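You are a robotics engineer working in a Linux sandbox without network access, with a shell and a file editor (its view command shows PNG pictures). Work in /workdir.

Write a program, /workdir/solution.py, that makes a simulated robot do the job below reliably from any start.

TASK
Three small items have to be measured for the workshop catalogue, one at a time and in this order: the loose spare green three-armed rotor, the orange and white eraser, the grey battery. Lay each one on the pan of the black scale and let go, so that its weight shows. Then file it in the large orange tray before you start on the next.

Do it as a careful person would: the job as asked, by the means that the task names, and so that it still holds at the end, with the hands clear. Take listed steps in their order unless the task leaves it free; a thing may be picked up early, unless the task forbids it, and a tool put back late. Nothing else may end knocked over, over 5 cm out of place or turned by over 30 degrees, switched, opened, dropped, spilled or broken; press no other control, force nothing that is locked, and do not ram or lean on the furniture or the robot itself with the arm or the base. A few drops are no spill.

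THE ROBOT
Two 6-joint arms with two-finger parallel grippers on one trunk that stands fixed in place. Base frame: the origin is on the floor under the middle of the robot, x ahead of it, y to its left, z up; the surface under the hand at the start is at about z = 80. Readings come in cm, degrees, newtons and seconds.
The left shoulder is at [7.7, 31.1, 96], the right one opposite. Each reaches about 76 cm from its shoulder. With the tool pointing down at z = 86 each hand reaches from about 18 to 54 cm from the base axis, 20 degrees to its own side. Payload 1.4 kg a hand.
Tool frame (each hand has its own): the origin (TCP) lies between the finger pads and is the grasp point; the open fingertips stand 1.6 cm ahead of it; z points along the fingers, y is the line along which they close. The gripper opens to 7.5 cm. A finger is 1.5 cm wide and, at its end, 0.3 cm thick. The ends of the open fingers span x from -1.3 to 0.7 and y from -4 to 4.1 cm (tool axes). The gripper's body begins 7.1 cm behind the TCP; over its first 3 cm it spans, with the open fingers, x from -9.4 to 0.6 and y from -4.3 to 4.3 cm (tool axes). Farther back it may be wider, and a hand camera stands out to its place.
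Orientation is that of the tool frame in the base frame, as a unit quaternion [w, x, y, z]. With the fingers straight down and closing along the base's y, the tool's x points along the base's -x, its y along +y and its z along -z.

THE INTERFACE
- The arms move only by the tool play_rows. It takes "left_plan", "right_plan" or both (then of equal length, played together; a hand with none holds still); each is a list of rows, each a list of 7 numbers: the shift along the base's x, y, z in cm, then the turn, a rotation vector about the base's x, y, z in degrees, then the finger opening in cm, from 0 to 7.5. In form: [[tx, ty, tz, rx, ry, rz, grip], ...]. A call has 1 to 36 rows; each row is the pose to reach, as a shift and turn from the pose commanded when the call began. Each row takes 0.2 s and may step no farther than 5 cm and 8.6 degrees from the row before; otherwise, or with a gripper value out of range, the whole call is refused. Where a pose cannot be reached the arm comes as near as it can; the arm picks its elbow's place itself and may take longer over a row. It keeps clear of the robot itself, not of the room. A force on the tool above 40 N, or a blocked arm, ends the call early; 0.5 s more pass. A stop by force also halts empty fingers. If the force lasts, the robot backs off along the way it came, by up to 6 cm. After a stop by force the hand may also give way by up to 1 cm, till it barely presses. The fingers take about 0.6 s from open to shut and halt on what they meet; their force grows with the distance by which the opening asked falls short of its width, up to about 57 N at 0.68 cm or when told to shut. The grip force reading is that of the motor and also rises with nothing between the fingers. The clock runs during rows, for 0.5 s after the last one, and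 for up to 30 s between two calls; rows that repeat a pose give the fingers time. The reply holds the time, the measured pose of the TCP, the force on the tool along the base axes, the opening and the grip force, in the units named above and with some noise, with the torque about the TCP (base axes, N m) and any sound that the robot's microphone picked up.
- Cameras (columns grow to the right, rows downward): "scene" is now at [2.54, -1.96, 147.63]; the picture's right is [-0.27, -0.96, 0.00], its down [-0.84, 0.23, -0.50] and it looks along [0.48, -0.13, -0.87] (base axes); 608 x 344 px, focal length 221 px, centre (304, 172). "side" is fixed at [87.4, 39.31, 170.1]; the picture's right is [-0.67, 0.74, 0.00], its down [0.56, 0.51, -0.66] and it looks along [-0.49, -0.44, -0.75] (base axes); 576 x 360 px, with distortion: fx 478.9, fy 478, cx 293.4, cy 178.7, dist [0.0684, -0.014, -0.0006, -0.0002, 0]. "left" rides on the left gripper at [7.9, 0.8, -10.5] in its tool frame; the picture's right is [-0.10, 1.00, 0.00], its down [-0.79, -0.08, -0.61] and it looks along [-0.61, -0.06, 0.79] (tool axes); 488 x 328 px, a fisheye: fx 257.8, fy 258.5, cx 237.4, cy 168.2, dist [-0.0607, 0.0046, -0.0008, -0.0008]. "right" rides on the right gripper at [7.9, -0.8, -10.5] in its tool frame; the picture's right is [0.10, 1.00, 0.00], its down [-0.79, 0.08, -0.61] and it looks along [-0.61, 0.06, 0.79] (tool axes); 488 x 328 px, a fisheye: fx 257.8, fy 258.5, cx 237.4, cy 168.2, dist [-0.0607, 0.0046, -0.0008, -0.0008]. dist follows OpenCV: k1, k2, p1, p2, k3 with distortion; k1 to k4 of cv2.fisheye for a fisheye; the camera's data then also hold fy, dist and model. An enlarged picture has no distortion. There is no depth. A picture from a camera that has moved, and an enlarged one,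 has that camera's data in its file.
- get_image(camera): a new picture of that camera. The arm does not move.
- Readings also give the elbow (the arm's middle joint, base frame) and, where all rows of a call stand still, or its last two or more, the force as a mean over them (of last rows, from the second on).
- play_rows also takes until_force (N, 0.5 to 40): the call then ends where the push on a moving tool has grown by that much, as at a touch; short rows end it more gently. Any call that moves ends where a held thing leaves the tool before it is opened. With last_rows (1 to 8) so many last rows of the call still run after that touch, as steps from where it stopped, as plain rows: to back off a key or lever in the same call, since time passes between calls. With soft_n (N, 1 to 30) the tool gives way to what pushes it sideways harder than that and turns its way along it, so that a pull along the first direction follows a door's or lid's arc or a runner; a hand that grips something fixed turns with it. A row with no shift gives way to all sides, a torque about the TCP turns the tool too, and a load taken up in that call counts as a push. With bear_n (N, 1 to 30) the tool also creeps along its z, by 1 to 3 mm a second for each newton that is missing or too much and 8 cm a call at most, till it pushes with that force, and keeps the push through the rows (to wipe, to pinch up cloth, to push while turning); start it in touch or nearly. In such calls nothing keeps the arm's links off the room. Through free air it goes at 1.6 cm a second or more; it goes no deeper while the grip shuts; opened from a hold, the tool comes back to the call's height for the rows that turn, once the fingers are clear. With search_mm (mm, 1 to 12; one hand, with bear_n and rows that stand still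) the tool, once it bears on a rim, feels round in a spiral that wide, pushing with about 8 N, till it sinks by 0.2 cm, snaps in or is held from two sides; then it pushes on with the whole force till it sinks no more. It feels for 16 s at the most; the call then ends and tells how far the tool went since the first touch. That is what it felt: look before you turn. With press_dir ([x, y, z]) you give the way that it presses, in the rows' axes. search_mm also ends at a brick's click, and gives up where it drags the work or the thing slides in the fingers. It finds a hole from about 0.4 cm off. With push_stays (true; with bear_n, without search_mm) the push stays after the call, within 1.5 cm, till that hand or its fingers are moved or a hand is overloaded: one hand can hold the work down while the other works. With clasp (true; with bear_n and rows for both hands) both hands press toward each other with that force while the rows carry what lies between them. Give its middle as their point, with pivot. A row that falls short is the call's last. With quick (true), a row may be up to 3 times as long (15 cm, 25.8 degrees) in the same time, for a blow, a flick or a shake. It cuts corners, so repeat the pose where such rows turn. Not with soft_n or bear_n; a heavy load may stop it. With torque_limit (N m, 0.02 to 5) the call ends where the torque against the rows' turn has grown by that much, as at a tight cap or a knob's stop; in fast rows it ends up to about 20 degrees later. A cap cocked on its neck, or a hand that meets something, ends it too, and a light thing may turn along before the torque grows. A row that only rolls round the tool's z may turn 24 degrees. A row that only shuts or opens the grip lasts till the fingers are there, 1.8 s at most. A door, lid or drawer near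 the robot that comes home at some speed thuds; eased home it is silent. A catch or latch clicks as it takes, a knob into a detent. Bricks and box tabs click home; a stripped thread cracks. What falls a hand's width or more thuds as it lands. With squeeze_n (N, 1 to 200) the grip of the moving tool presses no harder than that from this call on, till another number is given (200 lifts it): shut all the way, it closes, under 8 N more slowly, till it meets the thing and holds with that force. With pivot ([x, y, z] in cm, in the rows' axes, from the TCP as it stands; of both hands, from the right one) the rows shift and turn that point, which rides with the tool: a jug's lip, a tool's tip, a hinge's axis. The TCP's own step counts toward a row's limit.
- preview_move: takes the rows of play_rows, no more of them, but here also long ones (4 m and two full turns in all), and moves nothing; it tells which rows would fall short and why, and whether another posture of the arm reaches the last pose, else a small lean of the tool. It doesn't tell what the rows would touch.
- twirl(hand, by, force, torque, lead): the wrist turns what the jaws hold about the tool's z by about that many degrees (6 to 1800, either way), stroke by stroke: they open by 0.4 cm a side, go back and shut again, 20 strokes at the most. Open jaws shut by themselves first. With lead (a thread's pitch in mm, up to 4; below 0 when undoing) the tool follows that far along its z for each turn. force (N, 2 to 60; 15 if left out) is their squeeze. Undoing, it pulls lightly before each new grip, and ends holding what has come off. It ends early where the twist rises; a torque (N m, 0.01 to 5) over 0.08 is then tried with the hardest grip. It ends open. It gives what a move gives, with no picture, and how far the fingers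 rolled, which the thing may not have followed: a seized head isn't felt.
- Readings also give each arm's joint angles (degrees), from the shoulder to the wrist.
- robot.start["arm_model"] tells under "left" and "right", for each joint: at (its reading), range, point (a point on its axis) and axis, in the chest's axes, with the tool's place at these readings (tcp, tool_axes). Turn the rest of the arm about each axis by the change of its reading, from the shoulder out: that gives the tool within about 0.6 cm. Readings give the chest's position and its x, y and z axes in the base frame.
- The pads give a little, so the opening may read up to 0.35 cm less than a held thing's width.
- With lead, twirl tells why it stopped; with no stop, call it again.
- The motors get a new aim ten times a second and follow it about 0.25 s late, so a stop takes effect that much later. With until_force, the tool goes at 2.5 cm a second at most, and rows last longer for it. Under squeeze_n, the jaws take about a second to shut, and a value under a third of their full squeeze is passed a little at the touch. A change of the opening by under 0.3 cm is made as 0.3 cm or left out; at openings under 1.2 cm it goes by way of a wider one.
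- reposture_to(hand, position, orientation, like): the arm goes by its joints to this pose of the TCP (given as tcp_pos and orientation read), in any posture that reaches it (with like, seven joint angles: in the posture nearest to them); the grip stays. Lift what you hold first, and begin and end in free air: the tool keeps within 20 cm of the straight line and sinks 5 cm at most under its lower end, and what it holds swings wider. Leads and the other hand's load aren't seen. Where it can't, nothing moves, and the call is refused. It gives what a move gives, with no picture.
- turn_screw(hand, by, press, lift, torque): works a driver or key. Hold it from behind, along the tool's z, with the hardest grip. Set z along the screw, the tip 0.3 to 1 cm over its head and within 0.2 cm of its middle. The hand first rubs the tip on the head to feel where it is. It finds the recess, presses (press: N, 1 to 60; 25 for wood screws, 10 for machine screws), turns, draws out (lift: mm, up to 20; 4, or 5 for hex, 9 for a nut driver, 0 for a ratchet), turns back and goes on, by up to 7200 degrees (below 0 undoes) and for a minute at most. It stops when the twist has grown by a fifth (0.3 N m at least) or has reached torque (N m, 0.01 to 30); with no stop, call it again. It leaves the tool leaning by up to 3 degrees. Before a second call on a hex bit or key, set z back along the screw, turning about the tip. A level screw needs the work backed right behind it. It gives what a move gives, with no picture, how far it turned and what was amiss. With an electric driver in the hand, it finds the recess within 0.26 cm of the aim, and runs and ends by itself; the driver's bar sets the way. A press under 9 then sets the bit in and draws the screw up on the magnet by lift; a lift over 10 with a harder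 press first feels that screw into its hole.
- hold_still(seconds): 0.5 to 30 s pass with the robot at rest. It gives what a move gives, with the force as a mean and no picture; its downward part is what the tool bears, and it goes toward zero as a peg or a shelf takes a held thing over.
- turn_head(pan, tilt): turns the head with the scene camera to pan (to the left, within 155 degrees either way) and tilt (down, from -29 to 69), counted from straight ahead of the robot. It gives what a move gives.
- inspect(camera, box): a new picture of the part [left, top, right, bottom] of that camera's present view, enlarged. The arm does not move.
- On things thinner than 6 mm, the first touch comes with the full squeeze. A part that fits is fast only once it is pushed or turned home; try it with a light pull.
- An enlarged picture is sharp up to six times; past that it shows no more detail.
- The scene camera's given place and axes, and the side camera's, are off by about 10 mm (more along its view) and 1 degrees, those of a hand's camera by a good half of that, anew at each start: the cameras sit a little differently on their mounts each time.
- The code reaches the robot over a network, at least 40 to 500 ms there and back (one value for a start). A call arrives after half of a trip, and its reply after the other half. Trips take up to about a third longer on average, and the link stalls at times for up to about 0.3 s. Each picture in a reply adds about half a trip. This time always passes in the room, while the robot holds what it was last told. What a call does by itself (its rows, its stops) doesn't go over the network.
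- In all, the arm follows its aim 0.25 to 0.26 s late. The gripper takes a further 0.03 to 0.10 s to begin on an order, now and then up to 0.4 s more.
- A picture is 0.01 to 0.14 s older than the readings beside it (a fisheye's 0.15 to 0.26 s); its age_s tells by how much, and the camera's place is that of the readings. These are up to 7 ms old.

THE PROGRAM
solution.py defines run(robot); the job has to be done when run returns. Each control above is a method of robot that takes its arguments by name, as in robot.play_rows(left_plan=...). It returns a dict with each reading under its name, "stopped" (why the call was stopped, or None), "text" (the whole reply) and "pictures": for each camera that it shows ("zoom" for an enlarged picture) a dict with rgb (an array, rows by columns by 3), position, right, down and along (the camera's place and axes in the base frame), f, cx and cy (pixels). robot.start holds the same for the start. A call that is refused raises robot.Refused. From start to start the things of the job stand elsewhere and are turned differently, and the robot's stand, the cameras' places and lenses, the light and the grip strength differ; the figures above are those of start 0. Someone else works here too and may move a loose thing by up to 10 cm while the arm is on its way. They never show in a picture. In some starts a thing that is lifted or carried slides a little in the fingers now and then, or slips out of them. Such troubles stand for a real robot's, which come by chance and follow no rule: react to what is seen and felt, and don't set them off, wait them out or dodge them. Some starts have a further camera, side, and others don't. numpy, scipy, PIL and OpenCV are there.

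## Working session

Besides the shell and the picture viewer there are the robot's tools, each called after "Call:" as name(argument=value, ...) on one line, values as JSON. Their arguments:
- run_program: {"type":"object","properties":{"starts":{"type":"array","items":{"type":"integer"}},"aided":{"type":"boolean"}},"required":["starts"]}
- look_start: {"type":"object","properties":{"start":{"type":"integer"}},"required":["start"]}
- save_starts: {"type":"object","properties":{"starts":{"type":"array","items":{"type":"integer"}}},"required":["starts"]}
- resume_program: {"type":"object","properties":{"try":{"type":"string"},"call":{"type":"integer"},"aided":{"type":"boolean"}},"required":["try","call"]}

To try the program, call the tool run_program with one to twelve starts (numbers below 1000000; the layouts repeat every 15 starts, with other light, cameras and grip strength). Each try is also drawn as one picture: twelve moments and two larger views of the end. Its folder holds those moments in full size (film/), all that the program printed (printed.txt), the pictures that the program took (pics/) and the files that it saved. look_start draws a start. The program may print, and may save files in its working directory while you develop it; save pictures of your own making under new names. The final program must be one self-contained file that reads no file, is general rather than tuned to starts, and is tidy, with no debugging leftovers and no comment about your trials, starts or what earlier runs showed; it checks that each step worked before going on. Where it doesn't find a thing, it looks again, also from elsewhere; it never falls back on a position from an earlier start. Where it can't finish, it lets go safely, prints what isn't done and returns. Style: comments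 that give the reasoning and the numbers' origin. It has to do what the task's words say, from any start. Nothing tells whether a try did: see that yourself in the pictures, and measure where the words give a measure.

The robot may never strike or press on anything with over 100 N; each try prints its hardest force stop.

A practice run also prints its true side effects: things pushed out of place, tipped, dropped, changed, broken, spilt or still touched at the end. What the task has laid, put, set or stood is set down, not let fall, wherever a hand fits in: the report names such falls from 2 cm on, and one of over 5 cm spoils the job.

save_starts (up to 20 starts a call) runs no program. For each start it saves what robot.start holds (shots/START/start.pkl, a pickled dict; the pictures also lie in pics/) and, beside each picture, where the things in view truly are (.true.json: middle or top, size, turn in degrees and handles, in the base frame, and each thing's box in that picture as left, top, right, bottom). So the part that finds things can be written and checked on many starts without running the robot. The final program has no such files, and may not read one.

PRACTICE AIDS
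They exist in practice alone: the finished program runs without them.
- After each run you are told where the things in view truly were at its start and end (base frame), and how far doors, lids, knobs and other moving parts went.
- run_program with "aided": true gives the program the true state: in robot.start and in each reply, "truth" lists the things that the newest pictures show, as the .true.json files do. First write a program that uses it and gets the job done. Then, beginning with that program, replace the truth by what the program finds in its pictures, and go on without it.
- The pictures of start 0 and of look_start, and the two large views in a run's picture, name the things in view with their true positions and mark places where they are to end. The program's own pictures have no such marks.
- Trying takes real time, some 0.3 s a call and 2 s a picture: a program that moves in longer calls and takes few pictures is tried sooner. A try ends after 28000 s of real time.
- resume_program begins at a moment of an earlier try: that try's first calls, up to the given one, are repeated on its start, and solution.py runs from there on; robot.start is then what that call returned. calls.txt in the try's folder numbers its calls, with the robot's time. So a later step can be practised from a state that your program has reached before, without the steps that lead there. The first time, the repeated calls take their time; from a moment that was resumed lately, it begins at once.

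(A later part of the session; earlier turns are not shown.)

Call:
run_program(starts=[1003,1000], aided=true)

```text
start 1003: the program ran to its end; ended at 1122 s after 465 calls; force stops 0; side effects: eraser tipped; picture: runs/019_start1003/film.png
truly, at the start (base frame, cm): spare printed rotor without magnets middle [47.2, 20.2, 80.5], turned 97.0 degrees; bench scale pan top [39.5, 0.0, 81.8], turned -90.0 degrees; orange block tray top [44.5, -27.9, 80.2], turned 92.0 degrees; eraser middle [34.6, 14.8, 80.6], turned -123.0 degrees; grey battery middle [33.2, 25.7, 80.5], turned -54.0 degrees; bench scale tare button middle [29.1, -5.5, 81.9], slid to -0.0 (shut 0.0, open 0.2); bench scale middle [37.7, 0.0, 80.9], turned -90.0 degrees; orange block tray middle [44.5, -27.9, 80.8], turned 92.0 degrees; pencil middle [52.8, 49.5, 80.4], turned -85.0 degrees; blue ball middle [56.5, 10.5, 81.1], turned -90.0 degrees; yellow release key middle [63.6, -6.1, 83.8], slid to -0.0 (shut 0.0, open 0.5); green ball middle [56.0, 13.0, 81.1], turned -90.0 degrees; wooden ball dish middle [57.7, 12.0, 81.1], turned -90.0 degrees; red ball middle [59.1, 10.7, 81.1], turned -90.0 degrees; start tile middle [65.0, -7.0, 82.5], turned -90.0 degrees; silver ball middle [58.6, 13.4, 81.1], turned -90.0 degrees
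truly, at the end (base frame, cm): spare printed rotor without magnets middle [43.6, -30.8, 80.7], turned 0.0 degrees; bench scale pan top [39.5, 0.0, 81.8], turned -90.0 degrees; orange block tray top [44.5, -27.9, 80.2], turned 92.0 degrees; eraser middle [45.0, -21.7, 81.3], turned 144.0 degrees; grey battery middle [33.2, 25.7, 80.5], turned -54.0 degrees; pencil middle [52.8, 49.5, 80.4], turned -85.0 degrees; orange block tray middle [44.5, -27.9, 80.8], turned 92.0 degrees; catch tile middle [65.0, -49.0, 88.6], turned -90.0 degrees; riser block middle [65.0, -49.0, 87.6], turned -30.0 degrees; riser block middle [65.0, -49.0, 86.6], turned -90.0 degrees; riser block middle [65.0, -49.0, 85.6], turned -90.0 degrees; riser block middle [65.0, -49.0, 84.6], turned -90.0 degrees; orange battery middle [54.8, 27.3, 80.7], turned -86.0 degrees; riser block middle [65.0, -49.0, 83.6], turned -30.0 degrees; riser block middle [65.0, -49.0, 82.6], turned -30.0 degrees; riser block middle [65.0, -49.0, 81.6], turned 90.0 degrees
truly, parts that move: bench scale tare button slides from 0 (shut) to 2 (open) mm: -0 at the start, -0 to -0 on the way, -0 at the end; yellow release key slides from 0 (shut) to 5 (open) mm: -0 at the start, -0 to -0 on the way, -0 at the end; red release key slides from 0 (shut) to 5 (open) mm: -0 at the start, -0 to -0 on the way, -0 at the end; test key slides from 0 (shut) to 3 (open) mm: -0 at the start, -0 to -0 on the way, -0 at the end; green lever turns from 0 (shut) to 360 (open) degrees: -0 at the start, -0 to -0 on the way, -0 at the end
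Looking again: simulated drop.
Looking again: simulated drop.
Looking again: the eraser is gone from under the hand.
Looking again: the eraser is gone from under the hand.
Looking again: the eraser is gone from under the hand.
Looking again: the eraser is gone from under the hand.
Looking again: the eraser is gone from under the hand.
Looking again: the eraser is gone from under the hand.
Looking again: the eraser is gone from under the hand.
Looking again: the eraser is gone from under the hand.
Looking again: the eraser is gone from under the hand.
Looking again: the eraser is gone from under the hand.
Looking again: the eraser is gone from under the hand.
Looking again: the eraser is gone from under the hand.
Looking again: the eraser is gone from under the hand.
Looking again: the eraser is gone from under the hand.
Looking again: the eraser is gone from under the hand.
Looking again: the eraser is gone from under the hand.
Looking again: the eraser is gone from under the hand.
Looking again: simulated drop.
Looking again: simulated drop.
Not done: the eraser is weighed, but not seen in the tray.
Not done: the battery is neither weighed nor filed.

start 1000: the program ran to its end; ended at 1120 s after 593 calls; force stops 0; side effects: eraser tipped; picture: runs/019_start1000/film.png
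truly, at the start (base frame, cm): spare printed rotor without magnets middle [49.7, 27.2, 80.5], turned -68.0 degrees; bench scale pan top [42.3, 4.7, 81.8], turned -90.0 degrees; orange block tray top [48.5, -30.2, 80.2], turned -102.0 degrees; eraser middle [34.3, 20.0, 80.6], turned -102.0 degrees; grey battery middle [35.2, 36.5, 80.5], turned -96.0 degrees; bench scale tare button middle [31.9, -0.8, 81.9], slid to -0.0 (shut 0.0, open 0.2); bench scale middle [40.5, 4.7, 80.9], turned -90.0 degrees; orange battery middle [57.7, 32.0, 80.7], turned -86.0 degrees; yellow battery tray middle [59.5, 29.7, 80.5], turned -84.0 degrees; orange battery middle [60.8, 32.0, 80.7], turned -98.0 degrees; pencil middle [52.8, 49.5, 80.4], turned -85.0 degrees; green ball middle [58.8, 17.7, 81.1], turned -90.0 degrees; blue ball middle [59.3, 15.2, 81.1], turned -90.0 degrees; orange block tray middle [48.5, -30.2, 80.8], turned -102.0 degrees; wooden ball dish middle [60.5, 16.7, 81.1], turned -90.0 degrees; silver ball middle [61.4, 18.1, 81.1], turned -90.0 degrees
truly, at the end (base frame, cm): spare printed rotor without magnets middle [43.7, -32.4, 80.7], turned 47.0 degrees; bench scale pan top [42.3, 4.7, 81.8], turned -90.0 degrees; orange block tray top [48.5, -30.2, 80.2], turned -102.0 degrees; eraser middle [47.9, -24.2, 80.8], turned 17.0 degrees; grey battery middle [35.2, 36.5, 80.5], turned -96.0 degrees; pencil middle [52.8, 49.5, 80.4], turned -85.0 degrees; orange block tray middle [48.5, -30.2, 80.8], turned -102.0 degrees; catch tile middle [65.0, -49.0, 88.6], turned -90.0 degrees; riser block middle [65.0, -49.0, 87.6], turned -30.0 degrees; riser block middle [65.0, -49.0, 86.6], turned -90.0 degrees; orange battery middle [57.7, 32.0, 80.7], turned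 -86.0 degrees; riser block middle [65.0, -49.0, 85.6], turned -90.0 degrees; riser block middle [65.0, -49.0, 84.6], turned -90.0 degrees; riser block middle [65.0, -49.0, 83.6], turned -30.0 degrees; riser block middle [65.0, -49.0, 82.6], turned -30.0 degrees; long rail middle [65.0, -37.0, 89.1], turned -90.0 degrees
truly, parts that move: bench scale tare button slides from 0 (shut) to 2 (open) mm: -0 at the start, -0 to -0 on the way, -0 at the end; yellow release key slides from 0 (shut) to 5 (open) mm: -0 at the start, -0 to -0 on the way, -0 at the end; red release key slides from 0 (shut) to 5 (open) mm: -0 at the start, -0 to -0 on the way, -0 at the end; test key slides from 0 (shut) to 3 (open) mm: -0 at the start, -0 to -0 on the way, -0 at the end; green lever turns from 0 (shut) to 360 (open) degrees: -0 at the start, -0 to -0 on the way, -0 at the end
Looking again: simulated drop.
Looking again: the rotor is not where it was expected.
Looking again: simulated drop.
Looking again: the eraser is gone from under the hand.
Looking again: the eraser is gone from under the hand.
Looking again: the eraser is gone from under the hand.
Looking again: the eraser is gone from under the hand.
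Looking again: the eraser is gone from under the hand.
Looking again: the eraser is gone from under the hand.
Looking again: the eraser is gone from under the hand.
Looking again: the eraser is gone from under the hand.
Looking again: the eraser is gone from under the hand.
Looking again: the eraser is gone from under the hand.
Looking again: the eraser is gone from under the hand.
Looking again: the eraser is gone from under the hand.
Looking again: the eraser is gone from under the hand.
Looking again: the eraser is gone from under the hand.
Looking again: the eraser is gone from under the hand.
Looking again: simulated drop.
Looking again: simulated drop.
Not done: the eraser is weighed, but not seen in the tray.
Not done: the battery is neither weighed nor filed.
```

```bash
cd /workdir && cp main.py solution.py && cp main.py main_v3.py && md5sum solution.py && python3 -m pyflakes solution.py 2>&1 | head; python3 -c "import ast;ast.parse(open('solution.py').read())"; awk 'length>100' solution.py | wc -l; wc -l solution.py; grep -n -i -E "truth|open\(|pickle|start [0-9]|trial" solution.py; cat ver.py
```

```text
9969321dc73dee406cd2cc2ad57cf249  solution.py
python3.13: No module named pyflakes
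0
962 solution.py
171:        """Narrow a rough pose down by averaging the best of ever closer trial poses.
175:        def scores(trials, reach):
176:            share = trials[:, 3:] / (view.position[2] - floor)
177:            xy = trials[:, :2] + share * (view.position[:2] - trials[:, :2])
178:            return self.score(view, np.c_[xy, trials[:, 2]], floor + trials[:, 3], reach)
183:            trials = best + spread * random.normal(size=(300, 4)) * [self.grid, self.grid, 7, slack]
185:            order = np.argsort(-scores(trials, max(self.grid * spread, 0.22)))
186:            best = trials[order[:25]].mean(0)
# per try: the three display zooms with the bench tile taken just before, and the last look at the tray
import sys,glob,json,cv2,numpy as np
rows=[]
for r in sys.argv[1:]:
    fs=sorted(glob.glob('runs/%s/pics/*_zoom.json'%r)); J=[json.load(open(f)) for f in fs]
    sc=[i for i,j in enumerate(J) if j['position'][2]>135 and j['position'][0]<20]
    disp=[i for i in sc if i-1 in sc and i-2 in sc and i-3 in sc and J[i]['f']>1.6*J[i-2]['f']]
    cells=[]
    for i in disp:
        d=cv2.imread(fs[i][:-4]+'png'); j=J[i]; A=np.array([j['right'],j['down'],j['along']])
        h,w=d.shape[:2]; ray=A.T@np.array([(w/2-j['cx'])/j['f'],(h/2-j['cy'])/j['f'],1]); P=np.array(j['position'])+ray*(81.8-j['position'][2])/ray[2]
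        m=J[i-2]; q=np.array([m['right'],m['down'],m['along']])@(P+[9,0,0]-np.array(m['position'])); u=np.array([m['cx'],m['cy']])+m['f']*q[:2]/q[2]; s=m['f']/q[2]
        t=cv2.imread(fs[i-2][:-4]+'png'); t=cv2.getRectSubPix(t,(int(22*s),int(22*s)),(float(u[0]),float(u[1]))); t=cv2.resize(t,(130,130),interpolation=cv2.INTER_AREA)
        d=cv2.resize(d[int(h/2-w/7):int(h/2+w/7),int(w/2-w/7):int(w/2+w/7)],(130,130),interpolation=cv2.INTER_AREA)
        cells+= [t,d]
    cells=(cells+[np.zeros((130,130,3),np.uint8)]*8)[:6]
    t=cv2.imread(fs[sc[-1]][:-4]+'png'); t=cv2.resize(t,(230,130),interpolation=cv2.INTER_AREA)
    row=np.hstack(cells+[t]); cv2.putText(row,'%s n=%d'%(r.split('start')[1],len(disp)),(2,12),0,0.45,(255,255,0),1); rows.append(row)
cv2.imwrite('v/t.png',np.vstack(rows))
```

Call:
run_program(starts=[20010,20026,20042,20058,20074,20090,20106,20122], aided=false)

```text
start 20010: the program ran to its end; ended at 520 s after 284 calls; force stops 0; side effects: none; picture: runs/020_start20010/film.png
truly, at the start (base frame, cm): spare printed rotor without magnets middle [53.2, 11.9, 80.5], turned -97.0 degrees; bench scale pan top [47.3, -6.1, 81.8], turned -90.0 degrees; orange block tray top [49.5, -35.0, 80.2], turned -133.0 degrees; eraser middle [34.3, 11.1, 80.6], turned 98.0 degrees; grey battery middle [34.7, 18.5, 80.5], turned 41.0 degrees; bench scale tare button middle [36.9, -11.6, 81.9], slid to -0.0 (shut 0.0, open 0.2); bench scale middle [45.5, -6.1, 80.9], turned -90.0 degrees; orange block tray middle [49.5, -35.0, 80.8], turned -133.0 degrees; pencil middle [57.8, 49.5, 80.4], turned -85.0 degrees; yellow release key middle [68.6, -6.1, 83.8], slid to -0.0 (shut 0.0, open 0.5); blue ball middle [64.3, 4.4, 81.1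], turned -90.0 degrees; green ball middle [63.8, 6.9, 81.1], turned -90.0 degrees; start tile middle [70.0, -7.0, 82.5], turned -90.0 degrees; wooden ball dish middle [65.5, 5.9, 81.1], turned -90.0 degrees; medium rail middle [70.0, -16.0, 81.8], turned -90.0 degrees; red ball middle [66.9, 4.6, 81.1], turned -90.0 degrees
truly, at the end (base frame, cm): spare printed rotor without magnets middle [46.2, -36.4, 80.7], turned -133.0 degrees; bench scale pan top [47.3, -6.1, 81.8], turned -90.0 degrees; orange block tray top [49.5, -35.0, 80.2], turned -133.0 degrees; eraser middle [50.7, -30.5, 80.8], turned 4.0 degrees; grey battery middle [51.2, -34.0, 80.7], turned 3.0 degrees; orange block tray middle [49.5, -35.0, 80.8], turned -133.0 degrees; pencil middle [57.8, 49.5, 80.4], turned -85.0 degrees; bench scale tare button middle [36.9, -11.6, 81.9], slid to -0.0 (shut 0.0, open 0.2)
truly, parts that move: bench scale tare button slides from 0 (shut) to 2 (open) mm: -0 at the start, -0 to -0 on the way, -0 at the end; yellow release key slides from 0 (shut) to 5 (open) mm: -0 at the start, -0 to -0 on the way, -0 at the end; green lever turns from 0 (shut) to 360 (open) degrees: -0 at the start, -0 to -0 on the way, -0 at the end
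Looking again: the rotor is gone from under the hand.
All three items are weighed and filed.

start 20026: the program ran to its end; ended at 374 s after 288 calls; force stops 0; side effects: none; picture: runs/020_start20026/film.png
truly, at the start (base frame, cm): spare printed rotor without magnets middle [50.5, 24.5, 80.5], turned -8.0 degrees; bench scale pan top [47.3, -6.0, 81.8], turned -90.0 degrees; orange block tray top [50.0, -28.5, 80.2], turned 159.0 degrees; eraser middle [53.3, 12.5, 80.6], turned 143.0 degrees; grey battery middle [35.9, 14.3, 80.5], turned 79.0 degrees; bench scale tare button middle [36.9, -11.5, 81.9], slid to -0.0 (shut 0.0, open 0.2); bench scale middle [45.5, -6.0, 80.9], turned -90.0 degrees; orange block tray middle [50.0, -28.5, 80.8], turned 159.0 degrees; pencil middle [57.8, 49.5, 80.4], turned -85.0 degrees; yellow release key middle [68.6, -6.1, 83.8], slid to -0.0 (shut 0.0, open 0.5); blue ball middle [64.3, 4.5, 81.1], turned -90.0 degrees; green lever middle [70.0, -25.0, 85.8], turned to -0.0 degrees (shut 0.0, open 360.0); medium rail middle [70.0, -16.0, 81.8], turned -90.0 degrees; green ball middle [63.8, 7.0, 81.1], turned -90.0 degrees; start tile middle [70.0, -7.0, 82.5], turned -90.0 degrees; riser block middle [70.0, -7.0, 80.6], turned -150.0 degrees
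truly, at the end (base frame, cm): spare printed rotor without magnets middle [52.8, -29.9, 80.7], turned -123.0 degrees; bench scale pan top [47.3, -6.0, 81.8], turned -90.0 degrees; orange block tray top [50.0, -28.5, 80.2], turned 159.0 degrees; eraser middle [45.6, -25.8, 80.8], turned 178.0 degrees; grey battery middle [44.4, -29.5, 80.7], turned -3.0 degrees; pencil middle [57.8, 49.5, 80.4], turned -85.0 degrees; orange block tray middle [50.0, -28.5, 80.8], turned 159.0 degrees; bench scale tare button middle [36.9, -11.5, 81.9], slid to -0.0 (shut 0.0, open 0.2)
truly, parts that move: bench scale tare button slides from 0 (shut) to 2 (open) mm: -0 at the start, -0 to -0 on the way, -0 at the end; yellow release key slides from 0 (shut) to 5 (open) mm: -0 at the start, -0 to -0 on the way, -0 at the end; green lever turns from 0 (shut) to 360 (open) degrees: -0 at the start, -0 to -0 on the way, -0 at the end; test key slides from 0 (shut) to 3 (open) mm: -0 at the start, -0 to -0 on the way, -0 at the end
All three items are weighed and filed.

start 20042: the program ran to its end; ended at 447 s after 294 calls; force stops 0; side effects: none; picture: runs/020_start20042/film.png
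truly, at the start (base frame, cm): spare printed rotor without magnets middle [41.9, 16.7, 80.5], turned -21.0 degrees; bench scale pan top [37.3, -10.7, 81.8], turned -90.0 degrees; orange block tray top [36.4, -45.3, 80.2], turned -64.0 degrees; eraser middle [32.2, 6.3, 80.6], turned -81.0 degrees; grey battery middle [24.7, 13.8, 80.5], turned 83.0 degrees; bench scale tare button middle [26.9, -16.2, 81.9], slid to -0.0 (shut 0.0, open 0.2); bench scale middle [35.5, -10.7, 80.9], turned -90.0 degrees; pencil middle [47.8, 44.5, 80.4], turned -85.0 degrees; yellow release key middle [58.6, -11.1, 83.8], slid to -0.0 (shut 0.0, open 0.5); blue ball middle [54.3, -0.2, 81.1], turned -90.0 degrees; start tile middle [60.0, -12.0, 82.5], turned -90.0 degrees; green ball middle [53.8, 2.3, 81.1], turned -90.0 degrees; medium rail middle [60.0, -21.0, 81.8], turned -90.0 degrees; riser block middle [60.0, -12.0, 80.6], turned -150.0 degrees; orange block tray middle [36.4, -45.3, 80.8], turned -64.0 degrees; wooden ball dish middle [55.5, 1.3, 81.1], turned -90.0 degrees
truly, at the end (base frame, cm): spare printed rotor without magnets middle [37.7, -46.9, 80.7], turned -89.0 degrees; bench scale pan top [37.3, -10.7, 81.8], turned -90.0 degrees; orange block tray top [36.4, -45.3, 80.2], turned -64.0 degrees; eraser middle [34.3, -39.9, 80.8], turned -179.0 degrees; grey battery middle [32.4, -43.5, 80.7], turned -29.0 degrees; orange block tray middle [36.4, -45.3, 80.8], turned -64.0 degrees; pencil middle [47.8, 44.5, 80.4], turned -85.0 degrees; catch tile middle [60.0, -54.0, 88.6], turned -90.0 degrees; riser block middle [60.0, -54.0, 87.6], turned -30.0 degrees; riser block middle [60.0, -54.0, 86.6], turned -90.0 degrees; riser block middle [60.0, -54.0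, 85.6], turned -90.0 degrees; long rail middle [60.0, -42.0, 89.1], turned -90.0 degrees; riser block middle [60.0, -54.0, 84.6], turned -90.0 degrees; riser block middle [60.0, -54.0, 83.6], turned -30.0 degrees; riser block middle [60.0, -54.0, 82.6], turned -30.0 degrees; riser block middle [60.0, -54.0, 81.6], turned 90.0 degrees
truly, parts that move: bench scale tare button slides from 0 (shut) to 2 (open) mm: -0 at the start, -0 to -0 on the way, -0 at the end; yellow release key slides from 0 (shut) to 5 (open) mm: -0 at the start, -0 to -0 on the way, -0 at the end; test key slides from 0 (shut) to 3 (open) mm: -0 at the start, -0 to -0 on the way, -0 at the end; green lever turns from 0 (shut) to 360 (open) degrees: -0 at the start, -0 to -0 on the way, -0 at the end
Looking again: the rotor is gone from under the hand.
All three items are weighed and filed.

start 20058: the program ran to its end; ended at 429 s after 287 calls; force stops 0; side effects: none; picture: runs/020_start20058/film.png
truly, at the start (base frame, cm): spare printed rotor without magnets middle [38.5, 23.1, 80.5], turned -26.0 degrees; bench scale pan top [39.0, 5.0, 81.8], turned -90.0 degrees; orange block tray top [41.1, -29.0, 80.2], turned -105.0 degrees; eraser middle [31.2, 22.0, 80.6], turned -90.0 degrees; grey battery middle [29.4, 33.0, 80.5], turned -110.0 degrees; bench scale tare button middle [28.6, -0.5, 81.9], slid to -0.0 (shut 0.0, open 0.2); bench scale middle [37.2, 5.0, 80.9], turned -90.0 degrees; orange battery middle [54.4, 32.3, 80.7], turned -86.0 degrees; green ball middle [55.5, 18.0, 81.1], turned -90.0 degrees; yellow battery tray middle [56.2, 30.0, 80.5], turned -84.0 degrees; blue ball middle [56.0, 15.5, 81.1], turned -90.0 degrees; orange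 battery middle [57.5, 32.3, 80.7], turned -98.0 degrees; wooden ball dish middle [57.2, 17.0, 81.1], turned -90.0 degrees; silver ball middle [58.1, 18.4, 81.1], turned -90.0 degrees; red ball middle [58.6, 15.7, 81.1], turned -90.0 degrees; orange block tray middle [41.1, -29.0, 80.8], turned -105.0 degrees
truly, at the end (base frame, cm): spare printed rotor without magnets middle [41.4, -32.0, 80.7], turned -122.0 degrees; bench scale pan top [39.0, 5.0, 81.8], turned -90.0 degrees; orange block tray top [41.1, -29.0, 80.2], turned -105.0 degrees; eraser middle [43.2, -24.0, 80.8], turned -16.0 degrees; grey battery middle [38.6, -27.9, 80.7], turned -166.0 degrees; pencil middle [52.8, 54.5, 80.4], turned -85.0 degrees; orange block tray middle [41.1, -29.0, 80.8], turned -105.0 degrees; orange battery middle [54.4, 32.3, 80.7], turned -86.0 degrees; red release key middle [63.1, -57.1, 83.3], slid to -0.0 (shut 0.0, open 0.5); orange battery middle [57.5, 32.3, 80.7], turned -98.0 degrees; catch tile middle [65.0, -44.0, 88.6], turned -90.0 degrees; riser block middle [65.0, -44.0, 87.6], turned -30.0 degrees; yellow battery tray middle [56.2, 30.0, 80.5], turned -84.0 degrees; riser block middle [65.0, -44.0, 86.6], turned -90.0 degrees; riser block middle [65.0, -44.0, 85.6], turned -90.0 degrees; riser block middle [65.0, -44.0, 84.6], turned -90.0 degrees
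truly, parts that move: bench scale tare button slides from 0 (shut) to 2 (open) mm: -0 at the start, -0 to -0 on the way, -0 at the end; yellow release key slides from 0 (shut) to 5 (open) mm: -0 at the start, -0 to -0 on the way, -0 at the end; red release key slides from 0 (shut) to 5 (open) mm: -0 at the start, -0 to -0 on the way, -0 at the end; test key slides from 0 (shut) to 3 (open) mm: -0 at the start, -0 to -0 on the way, -0 at the end; green lever turns from 0 (shut) to 360 (open) degrees: -0 at the start, -0 to -0 on the way, -0 at the end
All three items are weighed and filed.

start 20074: the program ran to its end; ended at 380 s after 291 calls; force stops 0; side effects: none; picture: runs/020_start20074/film.png
truly, at the start (base frame, cm): spare printed rotor without magnets middle [44.4, 24.1, 80.5], turned 6.0 degrees; bench scale pan top [42.3, 4.0, 81.8], turned -90.0 degrees; orange block tray top [46.5, -27.4, 80.2], turned 32.0 degrees; eraser middle [33.5, 28.0, 80.6], turned -102.0 degrees; grey battery middle [30.9, 36.3, 80.5], turned 34.0 degrees; bench scale tare button middle [31.9, -1.5, 81.9], slid to -0.0 (shut 0.0, open 0.2); bench scale middle [40.5, 4.0, 80.9], turned -90.0 degrees; orange battery middle [57.6, 31.3, 80.7], turned -86.0 degrees; yellow battery tray middle [59.5, 29.0, 80.5], turned -84.0 degrees; orange block tray middle [46.5, -27.4, 80.8], turned 32.0 degrees; green ball middle [58.8, 17.0, 81.1], turned -90.0 degrees; orange battery middle [60.8, 31.3, 80.7], turned -98.0 degrees; pencil middle [52.8, 49.5, 80.4], turned -85.0 degrees; blue ball middle [59.3, 14.5, 81.1], turned -90.0 degrees; yellow release key middle [63.6, -6.1, 83.8], slid to -0.0 (shut 0.0, open 0.5); wooden ball dish middle [60.5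, 16.0, 81.1], turned -90.0 degrees
truly, at the end (base frame, cm): spare printed rotor without magnets middle [41.6, -27.3, 80.7], turned -120.0 degrees; bench scale pan top [42.3, 4.0, 81.8], turned -90.0 degrees; orange block tray top [46.5, -27.4, 80.2], turned 32.0 degrees; eraser middle [49.2, -25.6, 80.8], turned -179.0 degrees; grey battery middle [46.9, -29.8, 80.7], turned 1.0 degrees; pencil middle [52.8, 49.5, 80.4], turned -85.0 degrees; orange block tray middle [46.5, -27.4, 80.8], turned 32.0 degrees; catch tile middle [65.0, -49.0, 88.6], turned -90.0 degrees; riser block middle [65.0, -49.0, 87.6], turned -30.0 degrees; riser block middle [65.0, -49.0, 86.6], turned -90.0 degrees; riser block middle [65.0, -49.0, 85.6], turned -90.0 degrees; riser block middle [65.0, -49.0, 84.6], turned -90.0 degrees; red release key middle [63.2, -62.1, 83.3], slid to -0.0 (shut 0.0, open 0.5); riser block middle [65.0, -49.0, 83.6], turned -30.0 degrees; orange battery middle [57.6, 31.3, 80.7], turned -86.0 degrees; riser block middle [65.0, -49.0, 82.6], turned -30.0 degrees
truly, parts that move: bench scale tare button slides from 0 (shut) to 2 (open) mm: -0 at the start, -0 to -0 on the way, -0 at the end; yellow release key slides from 0 (shut) to 5 (open) mm: -0 at the start, -0 to -0 on the way, -0 at the end; red release key slides from 0 (shut) to 5 (open) mm: -0 at the start, -0 to -0 on the way, -0 at the end; test key slides from 0 (shut) to 3 (open) mm: -0 at the start, -0 to -0 on the way, -0 at the end; green lever turns from 0 (shut) to 360 (open) degrees: -0 at the start, -0 to -0 on the way, -0 at the end
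All three items are weighed and filed.

start 20090: the program ran to its end; ended at 600 s after 403 calls; force stops 0; side effects: none; picture: runs/020_start20090/film.png
truly, at the start (base frame, cm): spare printed rotor without magnets middle [49.1, 17.6, 80.5], turned 120.0 degrees; bench scale pan top [48.1, 0.0, 81.8], turned -90.0 degrees; orange block tray top [44.8, -27.0, 80.2], turned -56.0 degrees; eraser middle [39.2, 12.9, 80.6], turned 124.0 degrees; grey battery middle [40.8, 29.3, 80.5], turned 126.0 degrees; bench scale tare button middle [37.7, -5.5, 81.9], slid to -0.0 (shut 0.0, open 0.2); bench scale middle [46.3, 0.0, 80.9], turned -90.0 degrees; orange block tray middle [44.8, -27.0, 80.8], turned -56.0 degrees; yellow release key middle [63.6, -6.1, 83.8], slid to -0.0 (shut 0.0, open 0.5); orange battery middle [63.4, 27.3, 80.7], turned -86.0 degrees; start tile middle [65.0, -7.0, 82.5], turned -90.0 degrees; medium rail middle [65.0, -16.0, 81.8], turned -90.0 degrees; pencil middle [52.8, 49.5, 80.4], turned -85.0 degrees; riser block middle [65.0, -7.0, 80.6], turned -150.0 degrees; yellow battery tray middle [65.3, 25.0, 80.5], turned -84.0 degrees; green lever middle [65.0, -25.0, 85.8], turned to -0.0 degrees (shut 0.0, open 360.0)
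truly, at the end (base frame, cm): spare printed rotor without magnets middle [40.6, -26.9, 80.7], turned -1.0 degrees; bench scale pan top [48.1, 0.0, 81.8], turned -90.0 degrees; orange block tray top [45.0, -27.4, 80.2], turned -55.0 degrees; eraser middle [47.3, -30.4, 80.8], turned -179.0 degrees; grey battery middle [44.5, -26.2, 80.7], turned -167.0 degrees; pencil middle [52.8, 49.5, 80.4], turned -85.0 degrees; orange block tray middle [45.0, -27.4, 80.8], turned -55.0 degrees; catch tile middle [65.0, -49.0, 88.6], turned -90.0 degrees; riser block middle [65.0, -49.0, 87.6], turned -30.0 degrees; riser block middle [65.0, -49.0, 86.6], turned -90.0 degrees; riser block middle [65.0, -49.0, 85.6], turned -90.0 degrees; riser block middle [65.0, -49.0, 84.6], turned -90.0 degrees; red release key middle [63.2, -62.1, 83.3], slid to -0.0 (shut 0.0, open 0.5); riser block middle [65.0, -49.0, 83.6], turned -30.0 degrees; riser block middle [65.0, -49.0, 82.6], turned -30.0 degrees; riser block middle [65.0, -49.0, 81.6], turned 90.0 degrees
truly, parts that move: bench scale tare button slides from 0 (shut) to 2 (open) mm: -0 at the start, -0 to -0 on the way, -0 at the end; yellow release key slides from 0 (shut) to 5 (open) mm: -0 at the start, -0 to -0 on the way, -0 at the end; green lever turns from 0 (shut) to 360 (open) degrees: -0 at the start, -0 to -0 on the way, -0 at the end; red release key slides from 0 (shut) to 5 (open) mm: -0 at the start, -0 to -0 on the way, -0 at the end; test key slides from 0 (shut) to 3 (open) mm: -0 at the start, -0 to -0 on the way, -0 at the end
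Looking again: the rotor is gone from under the hand.
Looking again: the rotor is not where it was expected.
Looking again: the fingers did not get round the rotor.
All three items are weighed and filed.

start 20106: the program ran to its end; ended at 410 s after 279 calls; force stops 0; side effects: none; picture: runs/020_start20106/film.png
truly, at the start (base frame, cm): spare printed rotor without magnets middle [41.9, 17.3, 80.5], turned -100.0 degrees; bench scale pan top [37.3, -6.2, 81.8], turned -90.0 degrees; orange block tray top [38.4, -37.0, 80.2], turned -18.0 degrees; eraser middle [26.2, 18.4, 80.6], turned -92.0 degrees; grey battery middle [34.0, 24.5, 80.5], turned 133.0 degrees; bench scale tare button middle [26.9, -11.7, 81.9], slid to -0.0 (shut 0.0, open 0.2); bench scale middle [35.5, -6.2, 80.9], turned -90.0 degrees; orange battery middle [52.6, 21.1, 80.7], turned -86.0 degrees; green ball middle [53.8, 6.8, 81.1], turned -90.0 degrees; yellow battery tray middle [54.5, 18.8, 80.5], turned -84.0 degrees; blue ball middle [54.3, 4.3, 81.1], turned -90.0 degrees; orange battery middle [55.8, 21.1, 80.7], turned -98.0 degrees; wooden ball dish middle [55.5, 5.8, 81.1], turned -90.0 degrees; silver ball middle [56.4, 7.2, 81.1], turned -90.0 degrees; red ball middle [56.9, 4.5, 81.1], turned -90.0 degrees; yellow release key middle [58.6, -6.1, 83.8], slid to -0.0 (shut 0.0, open 0.5)
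truly, at the end (base frame, cm): spare printed rotor without magnets middle [33.4, -34.3, 80.7], turned 169.0 degrees; bench scale pan top [37.3, -6.2, 81.8], turned -90.0 degrees; orange block tray top [38.4, -37.0, 80.2], turned -18.0 degrees; eraser middle [41.0, -39.1, 80.8], turned -11.0 degrees; grey battery middle [32.4, -38.4, 80.7], turned -161.0 degrees; orange block tray middle [38.4, -37.0, 80.8], turned -18.0 degrees; pencil middle [47.8, 49.5, 80.4], turned -85.0 degrees; catch tile middle [60.0, -49.0, 88.6], turned -90.0 degrees; riser block middle [60.0, -49.0, 87.6], turned -30.0 degrees; riser block middle [60.0, -49.0, 86.6], turned -90.0 degrees; riser block middle [60.0, -49.0, 85.6], turned -90.0 degrees; riser block middle [60.0, -49.0, 84.6], turned -90.0 degrees; red release key middle [58.2, -62.1, 83.3], slid to -0.0 (shut 0.0, open 0.5); riser block middle [60.0, -49.0, 83.6], turned -30.0 degrees; riser block middle [60.0, -49.0, 82.6], turned -30.0 degrees; riser block middle [60.0, -49.0, 81.6], turned 90.0 degrees
truly, parts that move: bench scale tare button slides from 0 (shut) to 2 (open) mm: -0 at the start, -0 to -0 on the way, -0 at the end; yellow release key slides from 0 (shut) to 5 (open) mm: -0 at the start, -0 to -0 on the way, -0 at the end; red release key slides from 0 (shut) to 5 (open) mm: -0 at the start, -0 to -0 on the way, -0 at the end; test key slides from 0 (shut) to 3 (open) mm: -0 at the start, -0 to -0 on the way, -0 at the end; green lever turns from 0 (shut) to 360 (open) degrees: -0 at the start, -0 to -0 on the way, -0 at the end
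All three items are weighed and filed.

start 20122: the program ran to its end; ended at 396 s after 294 calls; force stops 0; side effects: none; picture: runs/020_start20122/film.png
truly, at the start (base frame, cm): spare printed rotor without magnets middle [53.2, 18.5, 80.5], turned -49.0 degrees; bench scale pan top [47.3, 1.8, 81.8], turned -90.0 degrees; orange block tray top [54.9, -23.8, 80.2], turned 2.0 degrees; eraser middle [42.3, 15.5, 80.6], turned -53.0 degrees; grey battery middle [34.9, 17.9, 80.5], turned 0.0 degrees; bench scale tare button middle [36.9, -3.7, 81.9], slid to -0.0 (shut 0.0, open 0.2); bench scale middle [45.5, 1.8, 80.9], turned -90.0 degrees; orange block tray middle [54.9, -23.8, 80.8], turned 2.0 degrees; orange battery middle [62.6, 29.1, 80.7], turned -86.0 degrees; green ball middle [63.8, 14.8, 81.1], turned -90.0 degrees; yellow battery tray middle [64.5, 26.8, 80.5], turned -84.0 degrees; blue ball middle [64.3, 12.3, 81.1], turned -90.0 degrees; orange battery middle [65.8, 29.1, 80.7], turned -98.0 degrees; wooden ball dish middle [65.5, 13.8, 81.1], turned -90.0 degrees; yellow release key middle [68.6, -1.1, 83.8], slid to -0.0 (shut 0.0, open 0.5); green lever middle [70.0, -20.0, 85.8], turned to -0.0 degrees (shut 0.0, open 360.0)
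truly, at the end (base frame, cm): spare printed rotor without magnets middle [48.4, -23.9, 80.7], turned -59.0 degrees; bench scale pan top [47.3, 1.8, 81.8], turned -90.0 degrees; orange block tray top [54.9, -23.8, 80.2], turned 2.0 degrees; eraser middle [58.6, -25.6, 80.8], turned 1.0 degrees; grey battery middle [51.4, -20.8, 80.7], turned 1.0 degrees; pencil middle [57.8, 54.5, 80.4], turned -85.0 degrees; orange block tray middle [54.9, -23.8, 80.8], turned 2.0 degrees
truly, parts that move: bench scale tare button slides from 0 (shut) to 2 (open) mm: -0 at the start, -0 to -0 on the way, -0 at the end; yellow release key slides from 0 (shut) to 5 (open) mm: -0 at the start, -0 to -0 on the way, -0 at the end; green lever turns from 0 (shut) to 360 (open) degrees: -0 at the start, -0 to -0 on the way, -0 at the end; red release key slides from 0 (shut) to 5 (open) mm: -0 at the start, -0 to -0 on the way, -0 at the end
Looking again: the rotor is gone from under the hand.
All three items are weighed and filed.
```

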